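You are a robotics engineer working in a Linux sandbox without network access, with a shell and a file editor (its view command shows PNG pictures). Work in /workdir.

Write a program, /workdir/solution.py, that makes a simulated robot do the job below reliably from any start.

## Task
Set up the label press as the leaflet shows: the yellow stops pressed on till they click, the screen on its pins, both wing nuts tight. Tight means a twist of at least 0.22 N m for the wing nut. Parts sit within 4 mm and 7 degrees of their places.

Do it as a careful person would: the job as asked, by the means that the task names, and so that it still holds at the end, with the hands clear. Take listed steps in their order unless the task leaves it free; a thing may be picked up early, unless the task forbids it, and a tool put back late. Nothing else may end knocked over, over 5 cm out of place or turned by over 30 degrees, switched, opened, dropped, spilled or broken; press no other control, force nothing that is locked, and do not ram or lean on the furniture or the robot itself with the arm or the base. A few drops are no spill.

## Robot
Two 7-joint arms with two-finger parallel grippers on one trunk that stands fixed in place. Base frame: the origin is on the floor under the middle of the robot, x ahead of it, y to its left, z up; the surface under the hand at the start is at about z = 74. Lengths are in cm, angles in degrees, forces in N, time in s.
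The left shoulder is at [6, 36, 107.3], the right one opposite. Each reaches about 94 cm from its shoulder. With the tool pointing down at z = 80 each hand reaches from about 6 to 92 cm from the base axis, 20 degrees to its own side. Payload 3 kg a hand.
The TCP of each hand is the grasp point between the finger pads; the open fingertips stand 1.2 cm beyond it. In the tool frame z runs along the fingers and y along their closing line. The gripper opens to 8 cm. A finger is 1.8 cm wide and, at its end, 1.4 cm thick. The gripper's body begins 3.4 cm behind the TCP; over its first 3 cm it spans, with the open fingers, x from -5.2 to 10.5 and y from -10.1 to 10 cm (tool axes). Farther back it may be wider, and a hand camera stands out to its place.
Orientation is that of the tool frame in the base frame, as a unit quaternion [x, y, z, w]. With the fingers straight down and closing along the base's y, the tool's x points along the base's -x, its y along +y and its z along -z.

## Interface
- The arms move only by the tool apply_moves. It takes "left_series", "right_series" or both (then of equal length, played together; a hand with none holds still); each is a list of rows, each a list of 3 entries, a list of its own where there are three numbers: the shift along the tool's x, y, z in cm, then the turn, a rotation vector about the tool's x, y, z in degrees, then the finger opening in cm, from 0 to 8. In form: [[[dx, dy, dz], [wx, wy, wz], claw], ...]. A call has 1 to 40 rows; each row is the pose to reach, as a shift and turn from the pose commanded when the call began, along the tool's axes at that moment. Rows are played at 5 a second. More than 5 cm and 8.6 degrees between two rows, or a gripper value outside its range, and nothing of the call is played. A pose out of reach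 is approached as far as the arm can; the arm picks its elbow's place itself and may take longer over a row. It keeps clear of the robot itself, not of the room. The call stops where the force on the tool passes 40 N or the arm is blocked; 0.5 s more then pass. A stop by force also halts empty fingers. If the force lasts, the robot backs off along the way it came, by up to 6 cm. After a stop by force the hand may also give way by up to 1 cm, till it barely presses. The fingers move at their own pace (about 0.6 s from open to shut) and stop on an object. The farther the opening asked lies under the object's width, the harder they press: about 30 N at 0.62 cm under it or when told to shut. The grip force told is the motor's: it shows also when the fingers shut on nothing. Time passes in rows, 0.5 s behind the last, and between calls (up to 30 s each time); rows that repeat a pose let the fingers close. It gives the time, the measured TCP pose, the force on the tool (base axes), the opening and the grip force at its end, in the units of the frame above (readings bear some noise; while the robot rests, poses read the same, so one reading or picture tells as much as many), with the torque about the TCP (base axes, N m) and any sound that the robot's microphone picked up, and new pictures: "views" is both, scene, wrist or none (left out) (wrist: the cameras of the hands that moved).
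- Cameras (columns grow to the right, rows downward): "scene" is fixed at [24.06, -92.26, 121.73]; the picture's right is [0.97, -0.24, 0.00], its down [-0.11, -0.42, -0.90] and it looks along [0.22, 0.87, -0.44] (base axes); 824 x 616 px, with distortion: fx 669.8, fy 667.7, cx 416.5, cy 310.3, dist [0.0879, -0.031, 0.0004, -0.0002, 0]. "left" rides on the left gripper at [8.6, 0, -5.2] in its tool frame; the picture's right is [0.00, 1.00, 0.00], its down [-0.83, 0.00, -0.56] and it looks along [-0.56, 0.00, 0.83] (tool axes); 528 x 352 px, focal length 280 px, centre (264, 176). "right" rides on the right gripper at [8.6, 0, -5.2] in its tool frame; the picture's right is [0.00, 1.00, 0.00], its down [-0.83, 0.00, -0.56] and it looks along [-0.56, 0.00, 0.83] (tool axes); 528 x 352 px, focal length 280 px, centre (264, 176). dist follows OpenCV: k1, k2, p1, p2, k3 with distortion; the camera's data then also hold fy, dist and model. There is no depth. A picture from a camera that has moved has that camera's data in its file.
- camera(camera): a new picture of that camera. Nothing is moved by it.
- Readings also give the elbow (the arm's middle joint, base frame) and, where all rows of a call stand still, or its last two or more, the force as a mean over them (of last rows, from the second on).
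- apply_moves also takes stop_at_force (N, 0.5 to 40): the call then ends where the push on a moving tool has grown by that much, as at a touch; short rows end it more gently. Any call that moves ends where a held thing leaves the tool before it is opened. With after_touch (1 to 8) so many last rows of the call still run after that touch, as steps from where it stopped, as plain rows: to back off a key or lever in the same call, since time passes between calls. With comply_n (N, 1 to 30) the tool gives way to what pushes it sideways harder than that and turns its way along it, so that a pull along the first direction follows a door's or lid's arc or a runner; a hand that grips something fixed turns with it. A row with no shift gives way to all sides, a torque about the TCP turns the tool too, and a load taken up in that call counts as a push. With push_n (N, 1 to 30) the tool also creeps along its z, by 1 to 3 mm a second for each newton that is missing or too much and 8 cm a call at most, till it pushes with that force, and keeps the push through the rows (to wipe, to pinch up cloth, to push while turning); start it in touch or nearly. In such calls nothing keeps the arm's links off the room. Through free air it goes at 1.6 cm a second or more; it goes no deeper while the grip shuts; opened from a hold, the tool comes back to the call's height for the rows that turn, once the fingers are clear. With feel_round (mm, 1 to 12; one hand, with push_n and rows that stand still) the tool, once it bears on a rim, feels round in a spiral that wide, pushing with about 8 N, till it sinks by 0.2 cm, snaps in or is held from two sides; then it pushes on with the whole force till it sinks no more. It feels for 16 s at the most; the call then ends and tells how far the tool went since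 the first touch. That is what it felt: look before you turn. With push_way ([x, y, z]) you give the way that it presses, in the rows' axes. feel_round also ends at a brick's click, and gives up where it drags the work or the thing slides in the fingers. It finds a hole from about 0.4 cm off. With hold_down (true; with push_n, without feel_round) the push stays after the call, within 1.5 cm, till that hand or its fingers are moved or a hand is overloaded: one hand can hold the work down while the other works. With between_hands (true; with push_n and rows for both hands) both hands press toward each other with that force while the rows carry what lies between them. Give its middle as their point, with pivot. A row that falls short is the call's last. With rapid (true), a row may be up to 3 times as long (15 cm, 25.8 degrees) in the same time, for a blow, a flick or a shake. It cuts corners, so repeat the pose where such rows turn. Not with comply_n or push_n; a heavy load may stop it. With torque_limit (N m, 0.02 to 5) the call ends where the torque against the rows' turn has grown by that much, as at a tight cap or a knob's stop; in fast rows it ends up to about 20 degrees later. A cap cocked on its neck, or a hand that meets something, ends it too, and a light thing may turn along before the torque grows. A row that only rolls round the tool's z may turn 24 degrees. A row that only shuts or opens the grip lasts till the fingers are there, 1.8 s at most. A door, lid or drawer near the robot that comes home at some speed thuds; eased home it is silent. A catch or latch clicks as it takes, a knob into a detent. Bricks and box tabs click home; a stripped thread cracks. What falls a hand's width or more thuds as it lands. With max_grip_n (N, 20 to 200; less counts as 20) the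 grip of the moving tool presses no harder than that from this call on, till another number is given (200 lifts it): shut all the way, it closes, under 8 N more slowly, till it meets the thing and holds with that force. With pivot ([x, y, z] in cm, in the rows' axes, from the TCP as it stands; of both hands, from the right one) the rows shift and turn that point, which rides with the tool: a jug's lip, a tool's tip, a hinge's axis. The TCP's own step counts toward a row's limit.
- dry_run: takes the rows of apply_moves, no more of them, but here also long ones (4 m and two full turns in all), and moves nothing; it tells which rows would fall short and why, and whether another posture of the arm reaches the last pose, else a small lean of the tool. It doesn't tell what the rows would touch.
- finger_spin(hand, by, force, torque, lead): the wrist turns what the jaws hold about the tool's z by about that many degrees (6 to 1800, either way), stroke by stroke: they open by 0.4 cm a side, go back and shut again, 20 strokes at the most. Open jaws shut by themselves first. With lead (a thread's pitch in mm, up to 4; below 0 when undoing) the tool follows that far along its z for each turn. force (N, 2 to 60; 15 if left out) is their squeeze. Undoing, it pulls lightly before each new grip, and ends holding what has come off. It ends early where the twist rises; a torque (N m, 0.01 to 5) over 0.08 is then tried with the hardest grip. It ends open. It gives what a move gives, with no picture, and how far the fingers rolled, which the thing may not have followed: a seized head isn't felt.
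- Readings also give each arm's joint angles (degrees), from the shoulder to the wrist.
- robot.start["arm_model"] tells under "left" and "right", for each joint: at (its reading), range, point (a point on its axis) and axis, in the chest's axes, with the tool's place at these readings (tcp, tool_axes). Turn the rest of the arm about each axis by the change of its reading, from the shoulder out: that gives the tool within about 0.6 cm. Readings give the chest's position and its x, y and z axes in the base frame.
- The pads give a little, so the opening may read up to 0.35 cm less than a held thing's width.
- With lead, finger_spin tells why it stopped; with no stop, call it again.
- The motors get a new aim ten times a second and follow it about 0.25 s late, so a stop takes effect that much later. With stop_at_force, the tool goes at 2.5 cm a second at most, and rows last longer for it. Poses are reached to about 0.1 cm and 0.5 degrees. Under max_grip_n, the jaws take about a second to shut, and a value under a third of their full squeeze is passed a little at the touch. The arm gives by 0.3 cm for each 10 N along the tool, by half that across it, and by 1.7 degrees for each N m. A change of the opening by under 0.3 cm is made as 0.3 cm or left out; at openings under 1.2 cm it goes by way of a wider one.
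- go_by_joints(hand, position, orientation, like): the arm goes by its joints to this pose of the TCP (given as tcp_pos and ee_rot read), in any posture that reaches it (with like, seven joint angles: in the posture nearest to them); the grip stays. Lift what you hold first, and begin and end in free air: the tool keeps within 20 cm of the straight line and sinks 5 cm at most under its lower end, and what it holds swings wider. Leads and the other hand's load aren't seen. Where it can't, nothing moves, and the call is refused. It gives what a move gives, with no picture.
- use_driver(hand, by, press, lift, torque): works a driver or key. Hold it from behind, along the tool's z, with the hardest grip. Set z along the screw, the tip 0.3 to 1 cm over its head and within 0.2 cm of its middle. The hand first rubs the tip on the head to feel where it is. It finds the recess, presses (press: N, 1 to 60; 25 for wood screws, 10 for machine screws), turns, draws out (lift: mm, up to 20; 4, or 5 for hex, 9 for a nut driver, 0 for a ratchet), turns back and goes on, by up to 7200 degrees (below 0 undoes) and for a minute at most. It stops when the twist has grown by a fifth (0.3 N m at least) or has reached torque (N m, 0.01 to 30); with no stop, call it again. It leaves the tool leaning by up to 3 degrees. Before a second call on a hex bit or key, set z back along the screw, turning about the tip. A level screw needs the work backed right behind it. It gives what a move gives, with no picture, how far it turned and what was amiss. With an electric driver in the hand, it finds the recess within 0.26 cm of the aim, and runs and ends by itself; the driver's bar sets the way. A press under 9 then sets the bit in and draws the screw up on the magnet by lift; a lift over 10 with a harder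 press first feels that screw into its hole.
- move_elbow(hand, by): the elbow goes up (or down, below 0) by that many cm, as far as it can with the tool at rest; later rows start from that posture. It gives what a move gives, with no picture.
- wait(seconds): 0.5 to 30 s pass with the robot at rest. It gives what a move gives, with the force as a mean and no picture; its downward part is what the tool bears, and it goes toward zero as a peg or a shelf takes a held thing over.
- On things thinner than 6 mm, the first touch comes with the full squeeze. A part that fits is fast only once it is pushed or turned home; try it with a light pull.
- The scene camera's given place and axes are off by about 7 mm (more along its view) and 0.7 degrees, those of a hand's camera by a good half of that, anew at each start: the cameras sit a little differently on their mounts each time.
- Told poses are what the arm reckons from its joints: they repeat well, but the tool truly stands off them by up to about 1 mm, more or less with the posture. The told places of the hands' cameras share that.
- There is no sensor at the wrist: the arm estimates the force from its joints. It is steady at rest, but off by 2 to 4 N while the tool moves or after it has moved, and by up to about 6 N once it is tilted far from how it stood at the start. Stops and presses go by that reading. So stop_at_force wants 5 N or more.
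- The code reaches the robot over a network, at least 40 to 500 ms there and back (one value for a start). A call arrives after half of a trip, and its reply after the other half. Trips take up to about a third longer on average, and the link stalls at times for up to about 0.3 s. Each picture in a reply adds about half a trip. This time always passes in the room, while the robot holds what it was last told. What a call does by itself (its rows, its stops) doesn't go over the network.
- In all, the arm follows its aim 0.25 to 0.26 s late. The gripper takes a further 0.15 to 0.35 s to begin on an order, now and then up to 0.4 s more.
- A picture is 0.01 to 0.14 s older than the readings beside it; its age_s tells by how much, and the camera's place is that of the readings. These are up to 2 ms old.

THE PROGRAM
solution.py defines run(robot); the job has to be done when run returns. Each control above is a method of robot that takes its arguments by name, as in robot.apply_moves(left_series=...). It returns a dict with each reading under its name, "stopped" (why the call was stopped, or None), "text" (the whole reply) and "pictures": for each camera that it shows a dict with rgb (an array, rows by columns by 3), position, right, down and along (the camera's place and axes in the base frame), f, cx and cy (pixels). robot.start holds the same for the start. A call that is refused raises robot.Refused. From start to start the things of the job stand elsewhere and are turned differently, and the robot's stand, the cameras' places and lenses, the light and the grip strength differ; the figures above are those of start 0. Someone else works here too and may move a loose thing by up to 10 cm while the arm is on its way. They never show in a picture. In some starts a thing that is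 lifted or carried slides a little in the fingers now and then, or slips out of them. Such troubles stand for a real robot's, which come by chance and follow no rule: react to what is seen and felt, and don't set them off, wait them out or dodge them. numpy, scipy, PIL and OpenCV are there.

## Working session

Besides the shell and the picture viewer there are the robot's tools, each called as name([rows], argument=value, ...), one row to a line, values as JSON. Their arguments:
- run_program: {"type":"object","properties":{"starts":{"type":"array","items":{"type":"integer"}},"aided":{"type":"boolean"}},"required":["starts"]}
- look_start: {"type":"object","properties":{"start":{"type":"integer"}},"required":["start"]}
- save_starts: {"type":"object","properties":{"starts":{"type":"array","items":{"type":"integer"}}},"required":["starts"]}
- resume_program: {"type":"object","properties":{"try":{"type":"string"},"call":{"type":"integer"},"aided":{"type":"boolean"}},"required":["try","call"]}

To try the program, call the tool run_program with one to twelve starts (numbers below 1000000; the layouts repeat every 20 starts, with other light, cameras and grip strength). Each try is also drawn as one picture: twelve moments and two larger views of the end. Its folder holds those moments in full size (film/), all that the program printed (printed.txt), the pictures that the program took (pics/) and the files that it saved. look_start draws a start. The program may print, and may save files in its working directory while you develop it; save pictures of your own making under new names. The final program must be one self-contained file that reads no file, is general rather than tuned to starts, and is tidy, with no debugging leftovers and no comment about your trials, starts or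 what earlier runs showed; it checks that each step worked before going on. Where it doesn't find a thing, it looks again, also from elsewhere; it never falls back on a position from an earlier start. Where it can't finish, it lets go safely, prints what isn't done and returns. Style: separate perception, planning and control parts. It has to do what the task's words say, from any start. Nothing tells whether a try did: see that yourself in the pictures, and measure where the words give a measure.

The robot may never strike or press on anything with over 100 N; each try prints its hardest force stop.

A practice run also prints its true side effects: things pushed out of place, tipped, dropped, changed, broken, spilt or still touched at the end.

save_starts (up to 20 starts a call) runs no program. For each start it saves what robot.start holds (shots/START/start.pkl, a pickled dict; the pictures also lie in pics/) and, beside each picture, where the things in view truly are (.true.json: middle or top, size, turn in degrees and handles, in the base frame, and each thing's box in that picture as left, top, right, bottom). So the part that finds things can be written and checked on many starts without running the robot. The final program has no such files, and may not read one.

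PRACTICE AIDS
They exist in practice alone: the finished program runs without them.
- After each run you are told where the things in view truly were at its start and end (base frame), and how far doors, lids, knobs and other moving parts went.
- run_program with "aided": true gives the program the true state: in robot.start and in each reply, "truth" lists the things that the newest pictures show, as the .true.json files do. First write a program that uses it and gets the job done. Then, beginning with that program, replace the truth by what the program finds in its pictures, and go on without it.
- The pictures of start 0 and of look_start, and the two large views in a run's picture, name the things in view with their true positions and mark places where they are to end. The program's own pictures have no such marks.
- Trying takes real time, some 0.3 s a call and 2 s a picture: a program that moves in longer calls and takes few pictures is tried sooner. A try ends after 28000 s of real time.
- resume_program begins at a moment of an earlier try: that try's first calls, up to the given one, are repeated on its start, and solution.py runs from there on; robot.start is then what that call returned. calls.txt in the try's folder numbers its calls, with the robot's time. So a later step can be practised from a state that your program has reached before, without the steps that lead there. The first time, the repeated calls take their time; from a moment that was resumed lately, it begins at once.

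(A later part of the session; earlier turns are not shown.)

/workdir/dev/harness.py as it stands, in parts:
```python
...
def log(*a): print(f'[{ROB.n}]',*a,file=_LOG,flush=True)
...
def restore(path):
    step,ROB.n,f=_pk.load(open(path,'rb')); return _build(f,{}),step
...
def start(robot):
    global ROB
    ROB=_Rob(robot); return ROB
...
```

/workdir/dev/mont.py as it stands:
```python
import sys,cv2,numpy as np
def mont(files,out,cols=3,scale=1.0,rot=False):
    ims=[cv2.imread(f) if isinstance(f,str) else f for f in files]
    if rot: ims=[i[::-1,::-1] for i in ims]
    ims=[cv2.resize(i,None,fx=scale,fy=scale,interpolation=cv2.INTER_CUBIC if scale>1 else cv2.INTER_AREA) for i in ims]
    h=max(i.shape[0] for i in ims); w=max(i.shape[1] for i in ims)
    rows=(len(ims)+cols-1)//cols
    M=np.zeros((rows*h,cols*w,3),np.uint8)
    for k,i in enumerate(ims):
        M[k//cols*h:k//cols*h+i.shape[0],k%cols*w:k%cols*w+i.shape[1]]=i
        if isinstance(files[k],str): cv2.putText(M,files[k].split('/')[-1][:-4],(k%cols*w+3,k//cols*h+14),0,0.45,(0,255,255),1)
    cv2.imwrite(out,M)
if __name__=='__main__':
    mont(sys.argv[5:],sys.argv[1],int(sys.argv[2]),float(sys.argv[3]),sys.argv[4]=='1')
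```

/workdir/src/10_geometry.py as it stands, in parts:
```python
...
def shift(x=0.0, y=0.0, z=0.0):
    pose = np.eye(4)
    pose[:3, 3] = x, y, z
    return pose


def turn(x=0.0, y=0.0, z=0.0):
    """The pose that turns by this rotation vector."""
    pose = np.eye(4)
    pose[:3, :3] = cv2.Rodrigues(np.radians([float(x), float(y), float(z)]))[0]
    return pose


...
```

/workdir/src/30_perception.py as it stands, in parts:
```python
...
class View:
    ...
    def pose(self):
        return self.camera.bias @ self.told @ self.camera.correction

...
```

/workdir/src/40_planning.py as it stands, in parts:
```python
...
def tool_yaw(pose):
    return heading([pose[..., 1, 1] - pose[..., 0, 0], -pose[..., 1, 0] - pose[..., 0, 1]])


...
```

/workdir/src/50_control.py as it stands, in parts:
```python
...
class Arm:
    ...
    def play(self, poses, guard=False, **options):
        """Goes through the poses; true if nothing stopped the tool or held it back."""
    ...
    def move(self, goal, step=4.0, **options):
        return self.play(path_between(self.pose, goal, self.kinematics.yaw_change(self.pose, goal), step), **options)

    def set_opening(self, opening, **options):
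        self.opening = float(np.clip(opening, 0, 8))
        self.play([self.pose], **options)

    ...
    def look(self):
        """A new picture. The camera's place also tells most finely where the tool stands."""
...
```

```bash
cd /workdir && cat src/52_job.py dev/harness.py dev/x_run.py dev/build.py dev/ed.py
```

```text
class Workplace:
    """Both arms, of which one works while the other waits aside, and what they have seen."""

    SURVEY = [(40, 56, 22), (64, 54, 15), (64, 32, 15), (40, 32, 22), (40, 8, 22), (64, 8, 15)]
    TOUR = [(0, 25, 2, 26), (-45, -5, 0, 22), (40, 0, 3, 24), (90, 0, 12, 22), (125, 25, 4, 24), (170, 0, 3, 22)]

    def __init__(self, robot):
        self.arms = [Arm(robot, "left"), Arm(robot, "right")]
        self.scene, self.working = None, None

    def by_readiness(self):
        return sorted(self.arms, key=lambda arm: arm is not self.working)

    def go(self, arm, goal, load=None):
        """Brings the tool to a pose over all that is in the way."""
        if self.working is not arm:
            self.park()
            self.working = arm
        if self.scene is None:
            arrived = arm.move(goal)
        else:
            relief = Relief(self.scene, load and load.thing)
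            bodies, clearance = ([(load.thing.kind.shape, load.pose)], 2.0) if load else ([], 3.0)
            arrived = arm.play(route(arm.kinematics, relief, arm.pose, goal, arm.opening, bodies, clearance), guard=True)
        if not arrived:
            raise Setback(f"the {arm.side} arm did not get through")

    def park(self):
        arm = self.working
        if arm is not None:
            arm.move(at_height(arm.pose, max(arm.pose[2, 3], TABLE + 18)))
            self.go(arm, tool_pose((40, 58 * arm.outward, 103)))
            self.working = None

    def overlook(self):
        """Pictures of the whole table."""
        views = []
        for arm in self.by_readiness():
            for x, y, pitch in self.SURVEY:
                self.go(arm, tool_pose((x, y * arm.outward, 102.5), 0, pitch))
                views.append(arm.look())
        return views

    def tour(self, arm, press):
        """Pictures of the press from many sides."""
        views = []
        for yaw, pitch, ahead, distance in self.TOUR:
            poses = [viewing_pose(carry(press, (ahead, aside * arm.outward, 2)), distance, -arm.outward * yaw, pitch * share)
                     for aside in (0, 4, 8, 12) for share in (1, 0.4, 0)]
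            poses = [pose for pose, room in zip(poses, arm.kinematics.postures(poses)[1]) if room > 8]
            if poses:
                self.go(arm, poses[0])
                views.append(arm.look())
        return views

    def get_to_know(self):
        """Finds the press, corrects both cameras by it, and finds all the rest."""
        for arm in self.arms:
            self.working = arm
            arm.move(at_height(arm.pose, 104))
            self.park()
        views = self.overlook()
        for arm in self.arms:
            arm.camera.table_colour = table_colour([view for view in views if view.camera is arm.camera])
        found = Chart(views, (20, -45), (100, 45), 0.5).find(PRESSES.stances[0].patches, TABLE, np.arange(-45, 46, 3), 20)
        if not found:
            raise Setback("the press is not in sight")
        self.scene = Scene(found[0][1])
        self.scene.survey(views)
        sightings = {arm: calibrate(arm.camera, self.tour(arm, self.scene.press), self.scene.press) for arm in self.by_readiness()}
        if any(pose is None for pose in sightings.values()):
            raise Setback("the pictures of the press do not agree")
        mean = sum(sightings.values()) / 2
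        self.scene = Scene(flat_pose(*mean[:2, 3], TABLE, heading(mean[:, 0])))
        for arm, pose in sightings.items():
            arm.rebase(self.scene.press[:3, 3] - pose[:3, 3])
        self.scene.survey([view.renewed() for view in views])

    def look_at(self, target, yaws, distance, pitches):
        """A picture of a point, in a list that is empty if no arm gets there."""
        choice = vantage(self.scene, self.by_readiness(), target, yaws, distance, pitches)
        if choice is None:
            return []
        self.go(*choice)
        return [choice[0].look()]

    def find_again(self, kind, around):
        """Looks for a missing thing near a point, and then all over the table."""
        views = []
        if around is not None:
            for yaw in (0, 70, -70):
                views += self.look_at(around, yaw + np.array([0, 20, -20, 40, -40, 180]), 31, (25, 12, 0))
                if len(views) > 1 and self.scene.detect(kind, views, around, 16):
                    return
        self.scene.survey(self.overlook())

    def inspect(self, thing):
        """Looks at a lying stop's end, to tell which way its hole points."""
        axis = heading(thing.pose[:, 2])
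        yaws = [axis + back + aside for aside in (0, 20, -20, 40, -40) for back in (0, 180)]
        self.recheck(thing, self.look_at(thing.middle, yaws, 19, (-8, 4)))

    def recheck(self, thing, views):
        """Brings a loose thing's pose up to date."""
        others = self.scene.bodies(thing)
        seen = settle(views, thing.kind, thing.pose, others, 0.6)
        if seen.quality < Scene.SURE:
            raise Lost(thing)
        thing.pose, thing.quality = seen.pose, seen.quality
        orient(thing, views, others)


class Fitter:
    """Takes the parts one by one and fits them."""

    HOVER = 6.0

    def __init__(self, place):
        self.place, self.scene = place, place.scene
        self.failed = []

    def install(self, seat):
        for _ in range(12):
            if not self.scene.loose(seat.kind):
                self.place.find_again(seat.kind, None)
            thing = self.scene.loose(seat.kind)[0]
            try:
                if thing.kind is STOPS and thing.certainty < 1:
                    self.place.inspect(thing)
                transfer = Planner(self.scene, self.place.by_readiness(), thing, self.failed).plan(self.scene.press @ seat.pose)
                if transfer is None:
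                    self.scene.things.remove(thing)
                    self.scene.things.append(thing)
                    continue
                load = self.take(thing, transfer.take)
                if transfer.final:
                    return self.mount(load, transfer.give, seat)
                self.set_down(load, transfer.give)
            except Lost as lost:
                self.scene.things.remove(thing)
                self.place.find_again(thing.kind, lost.around)
        raise Setback("no way")

    def take(self, thing, hold):
        arm, shape, others = hold.arm, thing.kind.shape, self.scene.bodies(thing)
        grip, before = inverse(thing.pose) @ hold.tool, thing.pose
        arm.opening = hold.opening
        self.place.go(arm, shift(z=self.HOVER) @ hold.tool)
        views = [arm.look()]
        self.place.recheck(thing, views)
        if np.abs(thing.pose - before)[:3, :3].max() > 0.5:
            raise Setback(f"the {thing.kind.name} lies the other way round")
        arm.move(shift(z=2.4) @ thing.pose @ grip, guard=True)
        views.append(arm.look())
        spin = thing.kind.spin(thing.pose)
        pose, quality = fit_pose(views, shape, thing.pose, freedom(0.3, 0.3, 0.15, yaw=spin), others)
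        if quality < 0.3:
            raise Lost(thing)
        feel = 0.25 * (thing.kind is WASHERS)
        short = arm.lower(shift(z=-feel) @ pose @ grip, 5) - feel
        if short > 0.3:
            raise Setback(f"the fingers met something beside the {thing.kind.name}")
        arm.set_opening(0)
        if not -0.5 < arm.gap - hold.grip.width < 0.3:
            raise Setback(f"the fingers missed the {thing.kind.name}")
        view = arm.look()
        miss = carry(inverse(view.tool) @ pose @ grip, (0, 0, 0))
        guess = view.tool @ shift(miss[0], 0, miss[2]) @ inverse(grip)
        pose, _ = fit_pose([view], shape, guess, freedom(0.2, 0.2, yaw=spin / 2), others, (6, 4, 3, 2))
        log('  fit-guess',carry(inverse(view.tool),pose[:3,3])-carry(inverse(view.tool),guess[:3,3]),round(_,2))
        if not spin:
            pose = guess
        return Load(arm, thing, inverse(view.tool) @ pose, view)

    def set_down(self, load, hold):
        arm, shape = load.arm, load.thing.kind.shape
        tool = shift(z=TABLE - shape.bottom(hold.tool @ load.pose)) @ hold.tool
        self.place.go(arm, shift(z=1.0) @ tool, load)
        arm.lower(shift(z=-0.08) @ tool, 4)
        load.thing.pose = come_to_rest(load.thing.kind, arm.pose @ load.pose, TABLE)
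        arm.release(hold.opening)

    def mount(self, load, hold, seat):
        arm, thing = load.arm, load.thing
        others = self.scene.bodies(thing)[1:]
        planned = inverse(self.scene.press) @ hold.tool @ inverse(hold.grip.pose)
        twin = max(seat.pose @ thing.kind.turns, key=lambda pose: np.trace(pose @ inverse(self.scene.press @ planned) @ self.scene.press))
        load.pose = load.pose @ max(thing.kind.turns, key=lambda twin: np.trace(load.pose @ twin @ hold.grip.pose))
        views = []
        for height in (5.0, 1.2):
            goal = shift(z=seat.guided + height) @ self.scene.press @ twin @ inverse(load.pose)
            if views:
                arm.move(goal, guard=True)
            else:
                self.place.go(arm, goal, load)
            views.append(arm.look())
            views[-1].load = [(thing.kind.shape, views[-1].tool @ load.pose)]
        press, quality = fit_pose(views, PRESS, self.scene.press, freedom(0.3, 0.3, 0.2, yaw=0.3), others)
        tool = press @ twin @ inverse(load.pose)
        arm.move(shift(z=seat.guided + 0.3) @ tool, guard=True)
        log('  aim miss',arm.measured[:2,3]-tool[:2,3])
        arm.pose = arm.measured.copy()
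        arm.move(shift(z=seat.guided + 0.25) @ tool)
        log('  aim miss',arm.measured[:2,3]-tool[:2,3])
        short = arm.lower(tool, 10)
        self.finish(load, seat, tool, short)
        arm.release(hold.opening)
        thing.pose, thing.fitted = self.scene.press @ twin, True

    def finish(self, load, seat, tool, short):
        pass
import pickle as _pk, io as _io, os as _os, time as _time
np.set_printoptions(precision=2,suppress=True,linewidth=170)
_NAMED={k:v for k,v in list(globals().items()) if isinstance(v,(Kind,Shape)) or isinstance(v,type) and v.__module__==Arm.__module__}
_IDS={id(v):k for k,v in _NAMED.items()}
class _Rob:
    def __init__(s,r): s._r=r; s.start=r.start; s.Refused=r.Refused; s.n=0; s.truth={}
    def __getattr__(s,k):
        f=getattr(s._r,k)
        def g(**kw):
            s.n+=1; d=f(**kw); t=d.get('truth')
            if t: s.truth=t if isinstance(t,list) else t.get('things',[])
            if d.get('stopped') and 'as much as was asked' not in d['stopped'] or d.get('heard'): log('  !',k,str(d.get('stopped'))[:130],d.get('heard',''))
            return d
        return g
_LOG=open('dev.txt','w')
def log(*a): print(f'[{ROB.n}]',*a,file=_LOG,flush=True)
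def _flat(o,memo):
    if id(o) in _IDS: return ('N',_IDS[id(o)])
    if isinstance(o,_Rob): return ('R',)
    if isinstance(o,(list,tuple)): return ('L' if isinstance(o,list) else 'T',[_flat(x,memo) for x in o])
    if isinstance(o,dict): return ('D',[(_flat(k,memo),_flat(v,memo)) for k,v in o.items() if k not in('pictures','contrast','masks','rays','weight','finger_cover') ])
    if id(type(o)) in _IDS:
        if id(o) in memo: return ('M',id(o))
        memo[id(o)]=o; return ('O',id(o),_IDS[id(type(o))],_flat(o.__dict__,memo))
    return ('V',o)
def _build(f,memo):
    k=f[0]
    if k=='N': return _NAMED[f[1]]
    if k=='R': return ROB
    if k=='L': return [_build(x,memo) for x in f[1]]
    if k=='T': return tuple(_build(x,memo) for x in f[1])
    if k=='D': return {_build(a,memo):_build(b,memo) for a,b in f[1]}
    if k=='M': return memo[f[1]]
    if k=='O': o=memo[f[1]]=object.__new__(_NAMED[f[2]]); o.__dict__.update(_build(f[3],memo)); return o
    return f[1]
def checkpoint(place,step):
    _pk.dump((step,ROB.n,_flat(place,{})),open(f'state_{ROB.n}.pkl','wb')); log('== checkpoint step',step)
def restore(path):
    step,ROB.n,f=_pk.load(open(path,'rb')); return _build(f,{}),step
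def truth_of(th):
    c=[t for t in ROB.truth if th.kind.name.split()[-1] in t['name'] and 'centre' in t]
    return min(c,key=lambda t:np.linalg.norm(th.middle-t['centre'])) if c else None
def trace(cls,name,after):
    f=getattr(cls,name) if cls else globals()[name]
    def g(*a,**k):
        try: r=f(*a,**k)
        except Setback as e: log(name,'SETBACK',e); raise
        t=after(r,*a,**k)
        if t is not None: log(name,*t)
        return r
    setattr(cls,name,g) if cls else globals().__setitem__(name,g)
def _tool(T): y,l=split_turn(T); return f'{T[:3,3].round(1)} yaw {y:.0f} pitch {l[1]:.0f}'
trace(Planner,'plan',lambda r,s,*a,**k:(s.kind.name,'NONE') if r is None else (s.kind.name,r.take.arm.side,_tool(r.take.tool),f'c{r.take.cost:.0f} ->',_tool(r.give.tool),f'c{r.give.cost:.0f}','FINAL'*r.final))
trace(Arm,'lower',lambda r,s,g,*a,**k:(f'short {r:.2f}','miss',s.measured[:2,3]-g[:2,3],'F',s.force))
trace(Arm,'set_opening',lambda r,s,o,**k:None if o>0 else (round(float(o),2),'gap',s.gap,'grip',s.reply.get(s.side+'_gripper_force')))
trace(Workplace,'recheck',lambda r,s,th,v:(th.kind.name,f'q {th.quality:.2f} cert {th.certainty:.1f}',th.middle,(truth_of(th) or {}).get('centre')))
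trace(Fitter,'take',lambda r,s,th,h:('in hand off nominal',pose_error(h.grip.pose.dot(np.eye(4)) @ np.eye(4))[:0],carry(r.pose,th.kind.shape.middle)-carry(inverse(h.grip.pose),th.kind.shape.middle)))
def start(robot):
    global ROB
    ROB=_Rob(robot); return ROB
trace(Arm,'play',lambda r,s,poses,*a,**k:None if r or 'stop_at_force' in k else (s.side,'FELL SHORT at',_tool(s.measured),'goal',_tool(poses[-1]),len(poses),'joints',s.joints.round(),s.kinematics.postures([s.measured])[0][0].round()))
_FITS=[]
def _keep(r,views,shape,pose,ways,blockers=(),*a,**k):
    if _KEEP[0]: _FITS.append((ROB.n,_IDS[id(shape)],[(v.picture,v.opening,v.camera.correction,v.camera.bias,[(_IDS[id(s)],p) for s,p in v.load]) for v in views],pose,r,[(_IDS[id(s)],p) for s,p in blockers]))
_KEEP=[0]
trace(None,'fit_pose',_keep)
def keep_fits(cls,name):
    f=getattr(cls,name)
    def g(*a,**k):
        _KEEP[0]+=1
        try: return f(*a,**k)
        finally:
            _KEEP[0]-=1
            if not _KEEP[0]:
                with open('fits.pkl','ab') as o:
                    for x in _FITS: _pk.dump(x,o)
                _FITS.clear()
    setattr(cls,name,g)
keep_fits(Fitter,'take'); keep_fits(Fitter,'mount')
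def _finish(self,load,seat,tool,short):
    arm=load.arm
    if seat.kind is STOPS:
        arm.lower(shift(z=-1.2)@tool,26,3)
    if seat.kind is NUTS:
        self.place.load=(load,tool); checkpoint(self.place,99)
        raise Setback('nut')
Fitter.finish=_finish
def run(robot):
    robot=start(robot)
    if _os.path.exists('/workdir/dev/resume.txt'): place,first=restore(open('/workdir/dev/resume.txt').read().strip())
    else: place=Workplace(robot); place.get_to_know(); first=0
    f=Fitter(place)
    for i,seat in list(enumerate(SEATS[:11]))[first:]:
        checkpoint(place,i)
        try: f.install(seat)
        except Setback as e: log('FAILED',e); break
import glob,sys
def source(): return ''.join(open(f).read() for f in sorted(glob.glob('/workdir/src/*.py')))
if __name__=='__main__':
    s=source().rstrip()+'\n'
    for extra in sys.argv[1:]: s+='\n\n'+open(extra).read()
    open('/workdir/solution.py','w').write(s)
def sub(f,a,b,n=1):
    f='/workdir/src/'+f if not f.startswith('/') else f
    s=open(f).read(); assert a in s,(f,a); assert n!=1 or s.count(a)==1,('ambiguous',f,a); open(f,'w').write(s.replace(a,b))
```

```bash
cd /workdir && cat src/30_perception.py src/32_detection.py
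```

```text
# ======================================================================================
# Perception
# ======================================================================================

class Camera:
    """What has been learnt about a hand's camera at this start."""

    def __init__(self):
        self.correction = np.eye(4)
        self.bias = np.eye(4)
        self.table_colour = None


class View:
    """A picture from a hand's camera."""

    def __init__(self, picture, camera, opening):
        self.picture, self.camera, self.opening, self.load = picture, camera, opening, []
        self.rgb = np.asarray(picture["rgb"])
        self.size = np.array(self.rgb.shape[1::-1])
        self.focal = picture["f"]
        self.centre = np.array([picture["cx"], picture["cy"]]) - 0.5
        self.told = shift(*picture["position"])
        self.told[:3, :3] = Rotation.from_matrix(np.c_[picture["right"], picture["down"], picture["along"]]).as_matrix()

    def renewed(self):
        """The same picture, for use after its camera was corrected."""
        return View(self.picture, self.camera, self.opening)

    @cached_property
    def contrast(self):
        root = np.sqrt(self.rgb.astype(np.float32) + 8)
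        return cv2.GaussianBlur(2 * root - root.mean(2, keepdims=True), (0, 0), 0.6)

    @property
    def tints(self):
        red, green, blue = np.moveaxis(np.log(cv2.GaussianBlur(self.rgb.astype(np.float32), (0, 0), 0.7) + 6), 2, 0)
        return np.dstack([red - green, blue - green, green])

    @cached_property
    def masks(self):
        return {colour: mask.astype(np.float16) for colour, mask in colour_masks(self).items()}

    @cached_property
    def rays(self):
        """The way in which each pixel looks."""
        pixels = np.dstack(np.meshgrid(*map(np.arange, self.size)))
        return (np.dstack([(pixels - self.centre) / self.focal, np.ones(pixels.shape[:2])]) @ self.pose[:3, :3].T).astype(np.float32)

    @cached_property
    def weight(self):
        """How finely each pixel shows the table: 1 from 30 cm."""
        nearness = np.maximum(-self.rays[..., 2], 0) * 30 / (self.pose[2, 3] - TABLE)
        return nearness ** 2 * (nearness > 0.4)

    @property
    def pose(self):
        return self.camera.bias @ self.told @ self.camera.correction

    @property
    def tool(self):
        return self.camera.bias @ self.told @ inverse(MOUNT)

    def project(self, points):
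        """The pixels of these points, and their depths."""
        local = carry(inverse(self.pose), points)
        return self.centre + self.focal * local[..., :2] / np.maximum(local[..., 2:], 0.1), local[..., 2]

    def shows(self, pixels, depths, border=0):
        return (depths > 2) & (pixels >= border).all(-1) & (pixels <= self.size - 1 - border).all(-1)

    def cover(self, shape, pose):
        """The pixels that a shape fills."""
        mask = np.zeros(self.rgb.shape[:2], np.uint8)
        for solid in shape.solids:
            pixels, depths = self.project(carry(pose, solid.corners))
            if depths.min() < 1 < depths.max():
                pixels, depths = self.project(carry(pose, solid.outline(solid.corners[0], 0.5)[:, :3]))
            pixels = pixels[depths > 1]
            if len(pixels) > 2:
                cv2.fillConvexPoly(mask, cv2.convexHull(np.round(pixels * 8).astype(np.int32)), 1, shift=3)
        return mask > 0

    @cached_property
    def finger_cover(self):
        return self.cover(fingers(self.opening, 0.25), self.tool)


# ---- Fitting a shape to the edges in pictures ----

class EdgeScan:
    """The picture's contrast across each visible edge point of a shape."""

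    STEP = 0.5

    def __init__(self, view, shape, pose, reach, blockers):
        eye = view.pose[:3, 3]
        own_eye = carry(inverse(pose), eye)
        outline = shape.outline(own_eye)
        points = carry(pose, outline[:, :3])
        pixels, depths = view.project(points)
        tangents = view.project(points + 0.01 * outline[:, 3:] @ pose[:3, :3].T)[0] - pixels
        keep = view.shows(pixels, depths, 4) & (np.linalg.norm(tangents, axis=1) * depths > 0.0025 * view.focal)
        load = [body for body in view.load if body[0] is not shape]
        for other, other_pose in [(shape, pose), (fingers(view.opening, 0.08), view.tool), *load, *blockers]:
            back = inverse(other_pose)
            if keep.any():
                keep[keep] = ~other.hides(carry(back, points[keep]), carry(back, eye))
        self.count = int(keep.sum())
        if not self.count:
            return
        points, pixels, depths, tangents = points[keep], pixels[keep], depths[keep], unit(tangents[keep])
        normals = np.c_[-tangents[:, 1], tangents[:, 0]]
        slope = np.c_[normals * view.focal, -(normals * (pixels - view.centre)).sum(1)] / depths[:, None]
        slope = slope @ view.pose[:3, :3].T
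        self.jacobian = np.c_[slope, np.radians(np.cross(points - pose[:3, 3], slope))]
        offsets = np.arange(-reach - 1, reach + 1.01, self.STEP)
        lanes = []
        for lane in (-1, 0, 1):
            grid = ((pixels + lane * tangents)[:, None] + offsets[:, None] * normals[:, None]).astype(np.float32)
            lanes.append(cv2.remap(view.contrast, grid[..., 0], grid[..., 1], cv2.INTER_CUBIC, None, cv2.BORDER_REPLICATE))
        profile = sum(lanes) / 3
        self.offsets = offsets[1:-1]
        self.across = np.linalg.norm(profile[:, 2:] - profile[:, :-2], axis=2)
        self.along = np.linalg.norm(lanes[2] - lanes[0], axis=2)[:, 1:-1] / 2

    def votes(self, twists):
        """How well the edges would be met after each of these small moves."""
        response = np.sqrt(np.clip((self.across - self.along - 0.15) / 2.5, 0, 1))
        response = ndimage.gaussian_filter1d(response, 1.5, axis=1)
        columns = np.round((twists @ self.jacobian.T - self.offsets[0]) / self.STEP).astype(int)
        return response[np.arange(self.count), np.clip(columns, 0, len(self.offsets) - 1)].sum(1)

    def matches(self):
        """For each point: the offset of the likeliest edge, and how clear that edge is."""
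        strength = self.across
        peaks = (strength[:, 1:-1] >= strength[:, 2:]) & (strength[:, 1:-1] > strength[:, :-2])
        merit = peaks * strength[:, 1:-1] * np.exp(-0.5 * (self.offsets[1:-1] / (0.6 * self.offsets[-2])) ** 2)
        rows, best = np.arange(self.count), merit.argmax(1) + 1
        before, peak, after = strength[rows, best - 1], strength[rows, best], strength[rows, best + 1]
        nudge = np.clip(0.5 * (before - after) / np.minimum(before - 2 * peak + after, -1e-6), -1, 1)
        clarity = np.clip((peak - 0.5 * self.along[rows, best] - 0.3) / 1.2, 0, 1) * peaks.any(1)
        return self.offsets[best] + self.STEP * nudge, clarity


def twisted(pose, twist):
    """The pose after a shift and a turn about its own origin, both along the base's axes."""
    result = turn(*twist[3:]) @ pose
    result[:3, 3] = pose[:3, 3] + twist[:3]
    return result


def freedom(x=0.0, y=0.0, z=0.0, tilt=0.0, yaw=0.0):
    """The ways in which a fit may move, each as far as is to be expected."""
    ways = np.diag([x, y, z, tilt, tilt, yaw])
    return ways[ways.any(1)]


def scan_edges(views, shape, pose, reach, blockers):
    scans = [EdgeScan(view, shape, pose, reach, blockers) for view in views]
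    return [scan for scan in scans if scan.count]


def search_pose(views, shape, pose, ways, blockers=()):
    """The best pose on a grid that spans up to three ways."""
    scans = scan_edges(views, shape, pose, 2, blockers)
    if not scans:
        return pose
    spans = np.max([np.abs(scan.jacobian @ ways.T).max(0) for scan in scans], axis=0)
    axes = [np.linspace(-1, 1, 2 * int(np.clip(span / 1.3, 1, 10)) + 1) for span in spans]
    steps = np.array(list(itertools.product(*axes)))
    scans = scan_edges(views, shape, pose, int(min(np.linalg.norm(spans), 50)) + 3, blockers)
    votes = sum(scan.votes(steps @ ways) for scan in scans) * (1 - 0.03 * (steps ** 2).sum(1))
    return twisted(pose, steps[votes.argmax()] @ ways)


def fit_pose(views, shape, pose, ways, blockers=(), reaches=(4, 3, 2, 2)):
    """The pose that puts the shape's edges on those in the pictures, and the share of them that were met."""
    total, quality = np.zeros(len(ways)), 0.0
    for reach in reaches:
        scans = scan_edges(views, shape, pose, reach, blockers)
        if sum(scan.count for scan in scans) < 8:
            return pose, 0.0
        jacobian = np.vstack([scan.jacobian for scan in scans]) @ ways.T
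        offsets, clarity = np.hstack([scan.matches() for scan in scans])
        step = np.zeros(len(ways))
        for _ in range(8):
            weights = clarity / (1 + ((offsets - jacobian @ step) / (0.3 * reach)) ** 2) ** 2
            normal = jacobian.T @ (jacobian * weights[:, None]) + np.eye(len(ways))
            step = np.linalg.solve(normal, jacobian.T @ (weights * offsets) - total)
        total += step
        pose = twisted(pose, step @ ways)
        quality = np.mean((np.abs(offsets - jacobian @ step) < 1) * np.minimum(1, 2 * clarity))
    return pose, float(quality)



# ---- Colours ----

def table_colour(views):
    """The table's colour for one camera, as the logarithms of red / green, blue / green and green."""
    pixels = np.vstack([view.tints[::4, ::4][~view.finger_cover[::4, ::4]] for view in views])
    blueness = pixels[:, 1] - pixels[:, 0]
    pixels = pixels[(blueness > 0.03) & (blueness < 0.6) & (pixels[:, 0] < 0.03) & (pixels[:, 1] > -0.02) & (pixels[:, 2] > 4)]
    return np.median(pixels, axis=0)


def ramp(values, start, end):
    return np.clip((values - start) / (end - start), 0, 1)


def colour_masks(view):
    """How surely each pixel has each of the colours that matter."""
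    red, blue, light = np.moveaxis(view.tints - view.camera.table_colour.astype(np.float32), 2, 0)
    warmth = red - blue
    table = ramp(np.abs(warmth), 0.16, 0.08) * ramp(np.abs(red + blue), 0.16, 0.08) * ramp(light, -1.1, -0.8)
    yellow = ramp(blue + 1.3 * red, -0.2, -0.36) * ramp(blue, -0.45, -0.65) * ramp(red, -0.05, 0.05)
    glare = ramp(view.rgb[..., 0].astype(np.float32), 238, 250)
    glint = np.maximum(ramp(light, 0.2, 0.35), glare) * ramp(warmth, 0.1, 0.2) * ramp(red, 0.3, 0.22)
    return {
        "table": table,
        "other": 1 - table,
        "red": ramp(red + 0.8 * blue, 0.25, 0.4) * ramp(red, 0.35, 0.5),
        "wood": ramp(blue, -0.25, -0.35) * ramp(red + 0.12 * glare, 0.15, 0.25) * ramp(red + 0.8 * blue, 0.4, 0.25) * (1 - yellow),
        "yellow": yellow,
        "brass": np.maximum(yellow, glint),
        "green": ramp(red, -0.2, -0.35) * ramp(blue, 0.1, 0.0),
        "pale": ramp(warmth, 0.06, 0.12) * ramp(warmth, 0.62, 0.5) * ramp(light, -0.7, -0.4) * ramp(red, -0.05, 0.0),
        "dark": np.maximum(ramp(light, -0.6, -0.9), ramp(red, 0.02, 0.07) * ramp(light, 0.0, -0.25))
                * ramp(warmth, 0.4, 0.27) * ramp(red, -0.2, -0.1),
    }


# ---- Finding things in a chart of the table ----

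class Chart:
    """Views laid over each other on a grid, as seen from above."""

    def __init__(self, views, low, high, cell, blockers=()):
        self.views, self.low, self.cell = views, np.array(low, float), cell
        self.weights = [view.weight * ~np.any([view.finger_cover] + [view.cover(*blocker) for blocker in blockers], axis=0)
                        for view in views]
        self.size = np.ceil((np.array(high) - low) / cell).astype(int)
        self.points = self.low + cell * np.dstack(np.meshgrid(*map(np.arange, self.size)))
        self.layers = {}
        self.allowed = np.ones(self.size[::-1], bool)

    def keep_within(self, polygon, margin):
        inside = cv2.fillConvexPoly(np.zeros(self.allowed.shape, np.uint8), np.int32((polygon - self.low) / self.cell), 1)
        self.allowed = cv2.distanceTransform(inside, cv2.DIST_L2, 3) * self.cell > margin

    def lay(self, view, image, height):
        """A picture as it falls on the level plane at this height."""
        back = inverse(view.pose)
        lens = np.array([[view.focal, 0, view.centre[0]], [0, view.focal, view.centre[1]], [0, 0, 1]])
        plane = np.c_[back[:3, :2] * self.cell, carry(back, (*self.low, height))]
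        return cv2.warpPerspective(image.astype(np.float32), lens @ plane, tuple(self.size),
                                   flags=cv2.INTER_LINEAR | cv2.WARP_INVERSE_MAP)

    def layer(self, colour, height):
        """The share of the views that show this colour at each cell, and how well the cell is seen."""
        if (colour, height) not in self.layers:
            seen = sum(self.lay(view, weight, height) for view, weight in zip(self.views, self.weights))
            shown = sum(self.lay(view, weight * view.masks[colour], height) for view, weight in zip(self.views, self.weights))
            self.layers[colour, height] = shown / (seen + 1e-3), seen
        return self.layers[colour, height]

    def stencil(self, patch, yaw):
        """A patch's inside and the halo round it."""
        corners = patch.polygon @ turn(z=yaw)[:2, :2].T / self.cell
        half = int(np.abs(corners).max() + patch.halo / self.cell) + 2
        inside = np.zeros((2 * half + 1,) * 2, np.uint8)
        cv2.fillPoly(inside, [np.round((corners + half) * 16).astype(np.int32)], 1, shift=4)
        gap = cv2.distanceTransform(1 - inside, cv2.DIST_L2, 3) * self.cell
        return inside.astype(np.float32), ((gap > 0.4 * patch.halo) & (gap <= patch.halo)).astype(np.float32)

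    def score(self, patches, support, yaw):
        total = 0.0
        for patch in patches:
            layer = self.layer(patch.colour, support + patch.height)[0]
            inside, halo = self.stencil(patch, yaw)
            total = total + cv2.filter2D(layer, -1, inside / inside.sum() - halo / max(1, halo.sum()), borderType=cv2.BORDER_CONSTANT)
        return total / len(patches)

    def find(self, patches, support, yaws, spacing, count=6, least=0.3):
        """The best places for a thing with these patches: (score, pose)."""
        scores = np.array([self.score(patches, support, yaw) for yaw in yaws])
        best, found = scores.max(0) * self.allowed, []
        while len(found) < count and best.max() > least:
            cell = np.unravel_index(best.argmax(), best.shape)
            found.append((best[cell], flat_pose(*self.points[cell], support, yaws[scores[(slice(None), *cell)].argmax()])))
            best[np.linalg.norm(self.points - self.points[cell], axis=2) < spacing] = 0
        return found
```

```bash
cd /workdir && cat src/33_things.py src/34_calibration.py src/35_scene.py dev/load.py; ls runs | tail -30; ls runs/017_start1 | head -40; tail -30 runs/017_start1/dev.txt
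```

```text
@dataclass(eq=False)
class Thing:
    kind: Kind
    pose: np.ndarray
    quality: float = 0.0
    certainty: float = 0.0
    fitted: bool = False

    @property
    def body(self):
        return self.kind.shape, self.pose

    @property
    def middle(self):
        return carry(self.pose, self.kind.shape.middle)


def come_to_rest(kind, pose, support):
    """The pose that a thing takes when it is let go at this one."""
    ups = [twin[:3, :3] @ stance.pose[2, :3] for stance in kind.stances for twin in kind.turns]
    up = pose[:3, :3] @ max(ups, key=lambda up: pose[2, :3] @ up)
    pose = twisted(pose, np.r_[0, 0, 0, np.degrees(np.cross(up, UP))])
    return shift(z=support - kind.shape.bottom(pose)) @ pose


def views_of(views, point, count):
    """The views that show this point most finely."""
    ranked = []
    for view in views:
        pixel, depth = view.project(point)
        if view.shows(pixel, depth, 8) and not view.finger_cover[int(pixel[1]), int(pixel[0])]:
            ranked.append((np.linalg.norm(point - view.pose[:3, 3]), view))
    return [view for _, view in sorted(ranked, key=lambda entry: entry[0])[:count]]


def colour_share(views, kind, pose, blockers):
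    """How much of the thing's outline is filled with its colour."""
    shown = total = 0.0
    for view in views:
        inside = view.cover(kind.shape, pose) & ~view.finger_cover
        for shape, place in blockers:
            if inside.any() and shape.hides(carry(inverse(place) @ pose, [kind.shape.middle]), carry(inverse(place), view.pose[:3, 3]))[0]:
                inside &= ~view.cover(shape, place)
        shown, total = shown + view.masks[kind.colour][inside].sum(dtype=float), total + inside.sum()
    return shown / max(total, 1)


def settle(views, kind, pose, blockers, slack=0.4):
    """A thing that rests on something level, fitted to the views."""
    spin = kind.spin(pose)
    pose = search_pose(views, kind.shape, pose, freedom(slack, slack, yaw=spin), blockers)
    pose, quality = fit_pose(views, kind.shape, pose, freedom(0.3, 0.3, yaw=spin), blockers, (3, 2, 2))
    return Thing(kind, pose, quality * min(1.0, 1.25 * colour_share(views, kind, pose, blockers)))


def find_things(chart, kind, supports, blockers, count):
    """What the chart offers of this kind, the likeliest first."""
    found = []
    for stance, support in itertools.product(kind.stances, supports):
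        yaws = np.arange(-stance.span / 2, stance.span / 2, min(20, 60 // kind.shape.radius)) if stance.span else [0]
        for score, place in chart.find(stance.patches, support, yaws, 0.9 * kind.shape.radius, count + 2):
            thing = settle(views_of(chart.views, place[:3, 3] + UP, 4), kind, place @ stance.pose, blockers, chart.cell + 0.15)
            thing.quality *= np.sqrt(min(1.0, 1.25 * score))
            found.append(thing)
    best = []
    for thing in sorted(found, key=lambda thing: -thing.quality):
        if all(np.linalg.norm(thing.middle - other.middle) > 0.9 * kind.shape.radius for other in best):
            best.append(thing)
    return best


# ---- How a camera sits on its hand ----

def small_pose(values):
    return shift(*values[:3]) @ turn(*values[3:])


def pose_error(pose):
    return np.r_[pose[:3, 3], rotation_vector(pose)]


def sight_press(view, press, rough):
    """Where a single view shows the press, or None."""
    for height in (0, -0.7, 0.7, -1.4, 1.4, -2.1, 2.1) if rough else (0,):
        guess = search_pose([view], PRESS, shift(z=height) @ press, freedom(1.8, 1.8, yaw=2.5)) if rough else press
        pose, quality = fit_pose([view], PRESS, guess, freedom(1, 1, 1, 1.5, 1.5), reaches=(7, 5, 3, 2, 2) if rough else (4, 2, 2))
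        if quality > 0.6:
            return pose
    return None


def calibrate(camera, views, press):
    """Corrects the camera by its views of the press from many sides. Gives the press's pose, or None if they disagree."""
    middle = shift(3, 0, 2)
    for rough in (True, False, False):
        poses = [sight_press(view, press, rough) for view in views]
        sightings = [(view.told, inverse(view.pose) @ pose @ middle) for view, pose in zip(views, poses) if pose is not None]
        if len(sightings) < 4:
            return None
        level = flat_pose(*press[:2, 3], TABLE, heading(press[:, 0]))

        def errors(values):
            back, correction = inverse(level @ small_pose(values[6:]) @ middle), small_pose(values[:6])
            misses = [pose_error(back @ told @ correction @ seen) / [0.03, 0.03, 0.03, 0.1, 0.1, 0.07] for told, seen in sightings]
            return np.r_[np.ravel(misses), values / [0.6, 0.6, 1.0, 0.8, 0.8, 0.8, 5, 5, 0.08, 0.1, 0.1, 10]]

        result = least_squares(errors, np.zeros(12), loss="soft_l1", f_scale=1.5)
        camera.correction, press = small_pose(result.x[:6]), level @ small_pose(result.x[6:])
    return press if np.median(np.abs(result.fun)) < 2 else None


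# ---- The whole table ----

def hole_evidence(views, shape, pose, blockers):
    """Above 0 where the views show the shape's holes, below 0 where they show none in their places."""
    total = 0.0
    for view, (x, y, z, radius) in itertools.product(views, shape.rims):
        eye = view.pose[:3, 3]
        way = carry(inverse(pose), eye) - (x, y, z)
        facing = unit(way)[2] * np.sign(z - shape.middle[2])
        points = carry(pose, np.c_[np.vstack([circle(0.45 * radius, 8), circle(1.45 * radius, 8)]) + (x, y), np.full(16, z)])
        pixels, depths = view.project(points)
        if facing < 0.25 or not view.shows(pixels, depths, 2).all():
            continue
        if any(other.hides(carry(inverse(place), points), carry(inverse(place), eye)).any()
               for other, place in [(fingers(view.opening, 0.1), view.tool), *blockers]):
            continue
        light = np.log(ndimage.map_coordinates(view.rgb[..., 1].astype(np.float32), pixels.T[::-1], order=1) + 6)
        darkness = np.median(light[8:]) - light[:8].mean()
        total += (30 * facing / np.linalg.norm(way)) ** 2 * np.clip(darkness / 0.1 - 1, -1, 2)
    return total


def orient(thing, views, blockers):
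    """Turns a thing round where its holes show at the other end."""
    shape, reverse = thing.kind.shape, thing.kind.reverse
    if reverse is not None:
        thing.certainty += hole_evidence(views, shape, thing.pose, blockers) - hole_evidence(views, shape, thing.pose @ reverse, blockers)
        if thing.certainty < 0:
            thing.pose, thing.certainty = thing.pose @ reverse, -thing.certainty


class Scene:
    """The press, the table round it and the things on both."""

    ORDER = (LEAFLETS, SCREENS, BARS, TRAYS, WASHERS, BLOCKS, PLATENS, POTS, SQUEEGEES, WEIGHTS, RESTS, STOPS, NUTS)
    SURE = 0.3

    def __init__(self, press):
        self.press, self.things, self.clutter = press, [], []
        self.low, self.high = press[:2, 3] - (26, 68), press[:2, 3] + (52, 68)
        self.edge = rectangle(*zip(self.low, self.high))
        self.bare = np.zeros((0, 2))

    def bodies(self, *left_out):
        return [(PRESS, self.press)] + [thing.body for thing in self.things if thing not in left_out]

    def loose(self, kind):
        return [thing for thing in self.things if thing.kind is kind and not thing.fitted]

    def missing(self, kind):
        return kind.count - sum(thing.kind is kind for thing in self.things)

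    def margin(self, point):
        """How far a point lies inside the table's edge."""
        return cv2.pointPolygonTest(self.edge.astype(np.float32), (float(point[0]), float(point[1])), True)

    def read_table(self, views):
        """The table's edge, and the points on it that have bare table all round."""
        chart = Chart(views, self.low, self.high, 0.5)
        bare = (chart.layer("table", TABLE)[0] > 0.6).astype(np.uint8)
        labels = ndimage.label(cv2.morphologyEx(bare, cv2.MORPH_OPEN, np.ones((5, 5))))[0]
        table = labels == np.bincount(labels[labels > 0]).argmax()
        self.edge = cv2.convexHull(chart.points[table].astype(np.float32))[:, 0]
        table = cv2.morphologyEx(bare, cv2.MORPH_CLOSE, np.ones((7, 7)))
        self.bare = chart.points[::4, ::4][cv2.distanceTransform(table, cv2.DIST_L2, 3)[::4, ::4] * chart.cell > 3]

    def read_clutter(self, views):
        """Whatever else stands tall on the table, as cylinders."""
        chart = Chart(views, self.low, self.high, 0.5, self.bodies())
        filled = np.all([chart.layer("other", TABLE + height)[0] > 0.8 for height in (0, 2, 4)], axis=0)
        chart.keep_within(self.edge, 2)
        filled = cv2.morphologyEx(np.uint8(filled & chart.allowed), cv2.MORPH_OPEN, np.ones((7, 7)))
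        outlines = cv2.findContours(filled, cv2.RETR_EXTERNAL, cv2.CHAIN_APPROX_SIMPLE)[0]
        self.clutter = [(Shape([Prism(cv2.convexHull(outline)[:, 0] * chart.cell + self.low, 0, 13)]), shift(z=TABLE))
                        for outline in outlines]

    def detect(self, kind, views, around=None, reach=0.0, supports=()):
        """Adds the things of this kind that are missing and that the views show. True if there was one."""
        low, high = (self.low, self.high) if around is None else (around[:2] - reach, around[:2] + reach)
        beneath = [thing for thing in self.things if (thing.kind, kind) in ((BARS, TRAYS), (TRAYS, WASHERS), (TRAYS, BARS))]
        chart = Chart(views, low, high, 0.5 if kind.shape.radius > 4 else 0.25, [] if supports else self.bodies(*beneath))
        chart.keep_within(self.edge, kind.shape.radius / 4)
        found = find_things(chart, kind, [TABLE + height for height in supports or kind.supports], self.bodies(), self.missing(kind))
        found = [thing for thing in found if thing.quality > self.SURE
                 and all(shape.distance(carry(inverse(pose), thing.middle)) > 0 for shape, pose in self.bodies(*beneath))]
        for thing in found[:self.missing(kind)]:
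            orient(thing, views, self.bodies())
            if kind is WASHERS and beneath:
                thing.pose[:3, :3] = beneath[0].pose[:3, :3]
            self.things.append(thing)
        return bool(found)

    def survey(self, views):
        """Finds everything anew that is not yet fitted."""
        self.things = [thing for thing in self.things if thing.fitted]
        self.read_table(views)
        for kind in self.ORDER:
            if self.missing(kind):
                self.detect(kind, views)
        self.read_clutter(views)
import sys,pickle,glob,json,time
sys.path.insert(0,'/workdir/dev')
from mont import mont
for _f in sorted(glob.glob('/workdir/src/*.py')): exec(compile(open(_f).read(),_f,'exec'))
np.set_printoptions(precision=3,suppress=True,linewidth=170)
def pic(path):
    d=json.load(open(path+'.json')); d['rgb']=cv2.imread(path+'.png')[:,:,::-1].copy(); return d
def draw(v,items,scale=2,crop=None,colour=(0,255,0)):
    im=cv2.resize(v.rgb[:,:,::-1],None,fx=scale,fy=scale,interpolation=cv2.INTER_CUBIC); pts=[]
    for shape,T in items:
        eye=carry(inverse(T),v.pose[:3,3]); S=shape.outline(eye); S=S[~shape.hides(S[:,:3],eye)]
        p,z=v.project(carry(T,S[:,:3])); p=p[(z>1)&(np.abs(p)<2000).all(1)]; pts.append(p)
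        for q in p: cv2.circle(im,tuple(((q+.5)*scale*16-8).astype(int)),16,colour,-1,cv2.LINE_AA,4)
    if crop and len(pts[0]):
        c=((pts[0].min(0)+pts[0].max(0))/2*scale); im=cv2.getRectSubPix(im,(crop,crop),(float(c[0]),float(c[1])))
    return im[::-1,::-1].copy()
def cam0(side):
    c=Camera(); k={'right':(-0.079,0.456,0.051,-0.395,0.003,0.277),'left':(0.078,-0.157,-0.267,0.098,-0.014,0.132)}[side]
    c.correction=shift(*k[:3])@turn(*k[3:]); return c
def ortho(v,T,xs,ys,ppc,grid=1.0):
    """plane z=0 of T; x right, y up"""
    gx,gy=np.meshgrid(np.arange(xs[0],xs[1],1/ppc),np.arange(ys[1],ys[0],-1/ppc))
    p=v.project(carry(T,np.dstack([gx,gy,0*gx])))[0].astype(np.float32)
    im=cv2.remap(np.ascontiguousarray(v.rgb[:,:,::-1]),p[...,0],p[...,1],cv2.INTER_CUBIC); o=im.copy()
    for x in np.arange(np.ceil(xs[0]),xs[1],grid): c=int(round((x-xs[0])*ppc)); cv2.line(o,(c,0),(c,9999),(255,0,255) if x==0 else (255,255,255),1)
    for y in np.arange(np.ceil(ys[0]),ys[1],grid): c=int(round((ys[1]-y)*ppc)); cv2.line(o,(0,c),(9999,c),(255,0,255) if y==0 else (255,255,255),1)
    return cv2.addWeighted(im,.7,o,.3,0)
def survey(s,run=None):
    f=sorted(glob.glob(f'/workdir/runs/{run or "*"}_start{s}/log.pkl'))[-1]
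    log,truth=pickle.load(open(f,'rb')); cams={'left':Camera(),'right':Camera()}; views=[]
    for side,tag,gap,p,_,_ in log:
        v=View(p,cams[side],gap); v.side,v.tag=side,tag; views.append(v)
    for k,c in cams.items(): c.table_colour=table_colour([v for v in views if v.side==k and v.tag=='survey'])
    return views,cams,truth
def classes(v):
    col={'table':(120,60,0),'red':(0,0,255),'wood':(30,90,150),'yellow':(0,255,255),'green':(0,200,0),'pale':(255,255,255),'dark':(255,0,255)}
    return np.clip(sum(m.astype(np.float32)[...,None]*col[k] for k,m in v.masks.items() if k in col),0,255).astype(np.uint8)
def ready(s):
    views,cams,truth=survey(s); P,c=pickle.load(open('/workdir/dev/calib.pkl','rb'))[s]
    for k in cams: cams[k].correction,cams[k].bias,_=c[k]
    for v in views:
        for k in('finger_cover',): v.__dict__.pop(k,None)
    return views,cams,truth,P
SH={'yellow lay stop':'stop','white platen':'platen','rubber screen rest':'rest','printing screen':'screen','clamp bar':'bar','thick washer':'washer','wing nut':'nut','counterweight':'weight','ink pot':'pot','squeegee':'squeegee'}
def true_pose(t):
    k=SH[t['name']]; x,y,z=t['centre']; a=t['yaw']; f=t['foot_top_z'][0]
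    if k=='stop': return flat_pose(x,y,z,a)@turn(x=90)@shift(z=-1.09)
    if k=='nut': return flat_pose(x,y,74.75,a)@turn(x=90)@shift(z=-1.03)
    return flat_pose(x,y,f,a+90)
def fits(run):
    out=[]; f=open(glob.glob(f'/workdir/runs/{run}*/fits.pkl')[0],'rb')
    while True:
        try: n,sh,vs,p0,(p,q),bl=pickle.load(f)
        except EOFError: return out
        views=[]
        for pic_,op,c,b,ld in vs:
            cam=Camera(); cam.correction,cam.bias=c,b; v=View(pic_,cam,op); v.load=[(globals()[s],T) for s,T in ld]; views.append(v)
        out.append(dict(n=n,name=sh,shape=globals()[sh],views=views,start=p0,pose=p,q=q,blockers=[(globals()[s],T) for s,T in bl]))
007_start0
008_start0
008_start9
009_start1
009_start10
009_start11
009_start2
009_start3
009_start4
009_start5
009_start6
009_start7
009_start8
010_start0
010_start12
010_start13
010_start14
010_start15
010_start16
010_start17
010_start18
010_start19
011_start0
012_start12
013_start6
014_start6
015_start6
016_start6
017_start1
017_start6
calls.txt
dev.txt
film
film.png
fits.pkl
pics
printed.txt
solution.py
state_128.pkl
state_177.pkl
state_195.pkl
state_211.pkl
state_227.pkl
state_243.pkl
state_261.pkl
state_277.pkl
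state_293.pkl
state_319.pkl
state_58.pkl
state_94.pkl
[275] lower short 0.00 miss [-0.04  0.01] F [-0.8 -0.3 -0.2]
[277] == checkpoint step 9
[277] plan washer right [ 67.5 -42.9  76.4] yaw -87 pitch 0 c1 -> [67.  -8.  81.6] yaw 0 pitch 0 c0 FINAL
[279] recheck washer q 0.86 cert 0.0 [ 67.43 -42.89  75.31] [67.4, -42.9, 75.3]
[282] lower short 0.17 miss [0.03 0.04] F [0.5 0.4 0.3]
[283] set_opening 0.0 gap 2.0 grip 30.0
[284]   fit-guess [-0.09  0.03 -0.  ] 0.65
[284] take in hand off nominal [] [-0.03 -0.   -0.05]
[289]   aim miss [0.04 0.03]
[290]   aim miss [-0.03 -0.04]
[291] lower short 0.01 miss [-0.01  0.01] F [-0.1 -0.9  0.2]
[293] == checkpoint step 10
[293] plan wing nut right [ 45.4 -47.1  75.6] yaw 144 pitch -32 c4 -> [ 49.8 -51.5  75.9] yaw -30 pitch 53 c3 
[295] recheck wing nut q 0.68 cert 0.0 [ 44.83 -46.76  74.75] [44.8, -46.7, 74.7]
[298] lower short -0.01 miss [ 0.   -0.02] F [ 1.  -1.6 -0.2]
[299] set_opening 0.0 gap 3.86 grip 30.4
[300]   fit-guess [-0.33 -0.02  0.2 ] 0.73
[300] take in hand off nominal [] [-0.31  0.01  0.22]
[303] lower short -0.08 miss [0.02 0.01] F [ 1.6 -1.9 -1.7]
[305] plan wing nut right [ 49.1 -51.1  75.9] yaw -30 pitch -0 c0 -> [67.   2.  82.5] yaw 0 pitch 0 c0 FINAL
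[307] recheck wing nut q 0.67 cert 0.0 [ 49.24 -51.12  75.05] [49.2, -51.1, 75.0]
[310] lower short -0.02 miss [-0.09 -0.03] F [ 0.5 -0.2 -0.3]
[311] set_opening 0.0 gap 3.89 grip 30.2
[312]   fit-guess [-0.1   0.02  0.  ] 0.56
[312] take in hand off nominal [] [-0.17  0.02 -0.02]
[317]   aim miss [-0.06 -0.03]
[318]   aim miss [0.02 0.03]
[319] lower short 0.44 miss [0.05 0.04] F [-3.4 -2.3  7.4]
[319] == checkpoint step 99
[319] FAILED nut
```

View /workdir/start0/pics/000_scene.png

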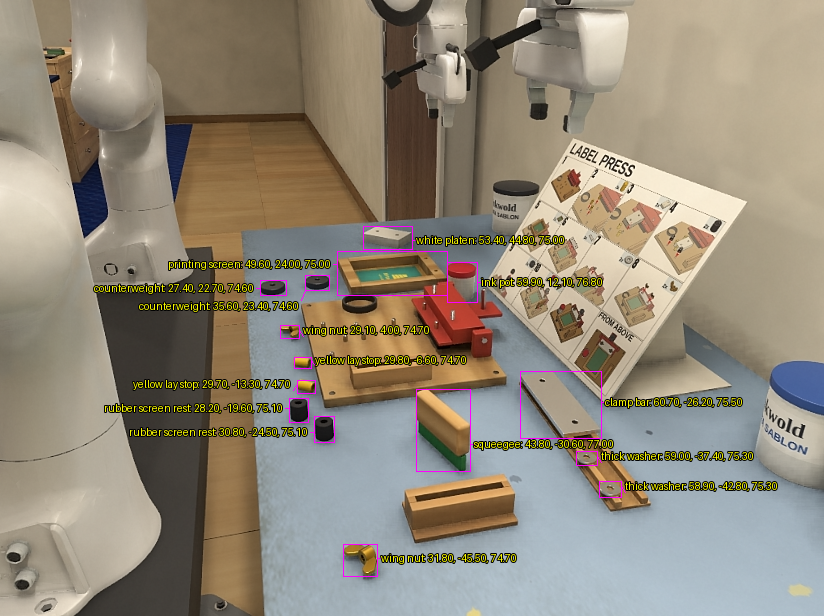

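```bash
cd /workdir && tail -8 runs/017_start1/calls.txt | cut -c1-250; head -3 runs/017_start1/calls.txt | cut -c1-250; cat runs/017_start1/printed.txt | tail -20 | cut -c1-300
cat > dev/x_nut.py <<'EOF'
def run(robot):
    robot=start(robot)
    place,_=restore('/workdir/runs/017_start1/state_319.pkl')
    load,tool=place.load; arm=load.arm
    def rep(tag): log(tag,'z',round(arm.measured[2,3]-tool[2,3],3),'xy',arm.measured[:2,3]-tool[:2,3],'yaw',round(tool_yaw(arm.measured),1),'F',arm.force,'T',arm.torque,'gap',arm.gap,'j7',arm.joints[6],arm.reply.get('stopped'),arm.reply.get('heard'))
    rep('start')
    base=arm.pose.copy()
    for k in range(1,6):
        p0=arm.pose.copy()
        arm.play([p0@turn(z=a) for a in (6,12,18,24)],push_n=6,torque_limit=0.3); rep('turn'); 
    print(arm.reply['text'])
    arm.set_opening(5); rep('open')
    arm.look()
    arm.move(shift(z=3)@arm.pose); arm.look()
EOF
python3 dev/build.py dev/harness.py dev/x_nut.py
```

```text
312 615.6 s camera
313 622.0 s apply_moves
314 622.1 s camera
315 623.0 s apply_moves
316 623.1 s camera
317 624.0 s apply_moves
318 624.9 s apply_moves
319 627.5 s apply_moves
1 1.0 s apply_moves
2 1.8 s apply_moves
3 5.2 s apply_moves
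```

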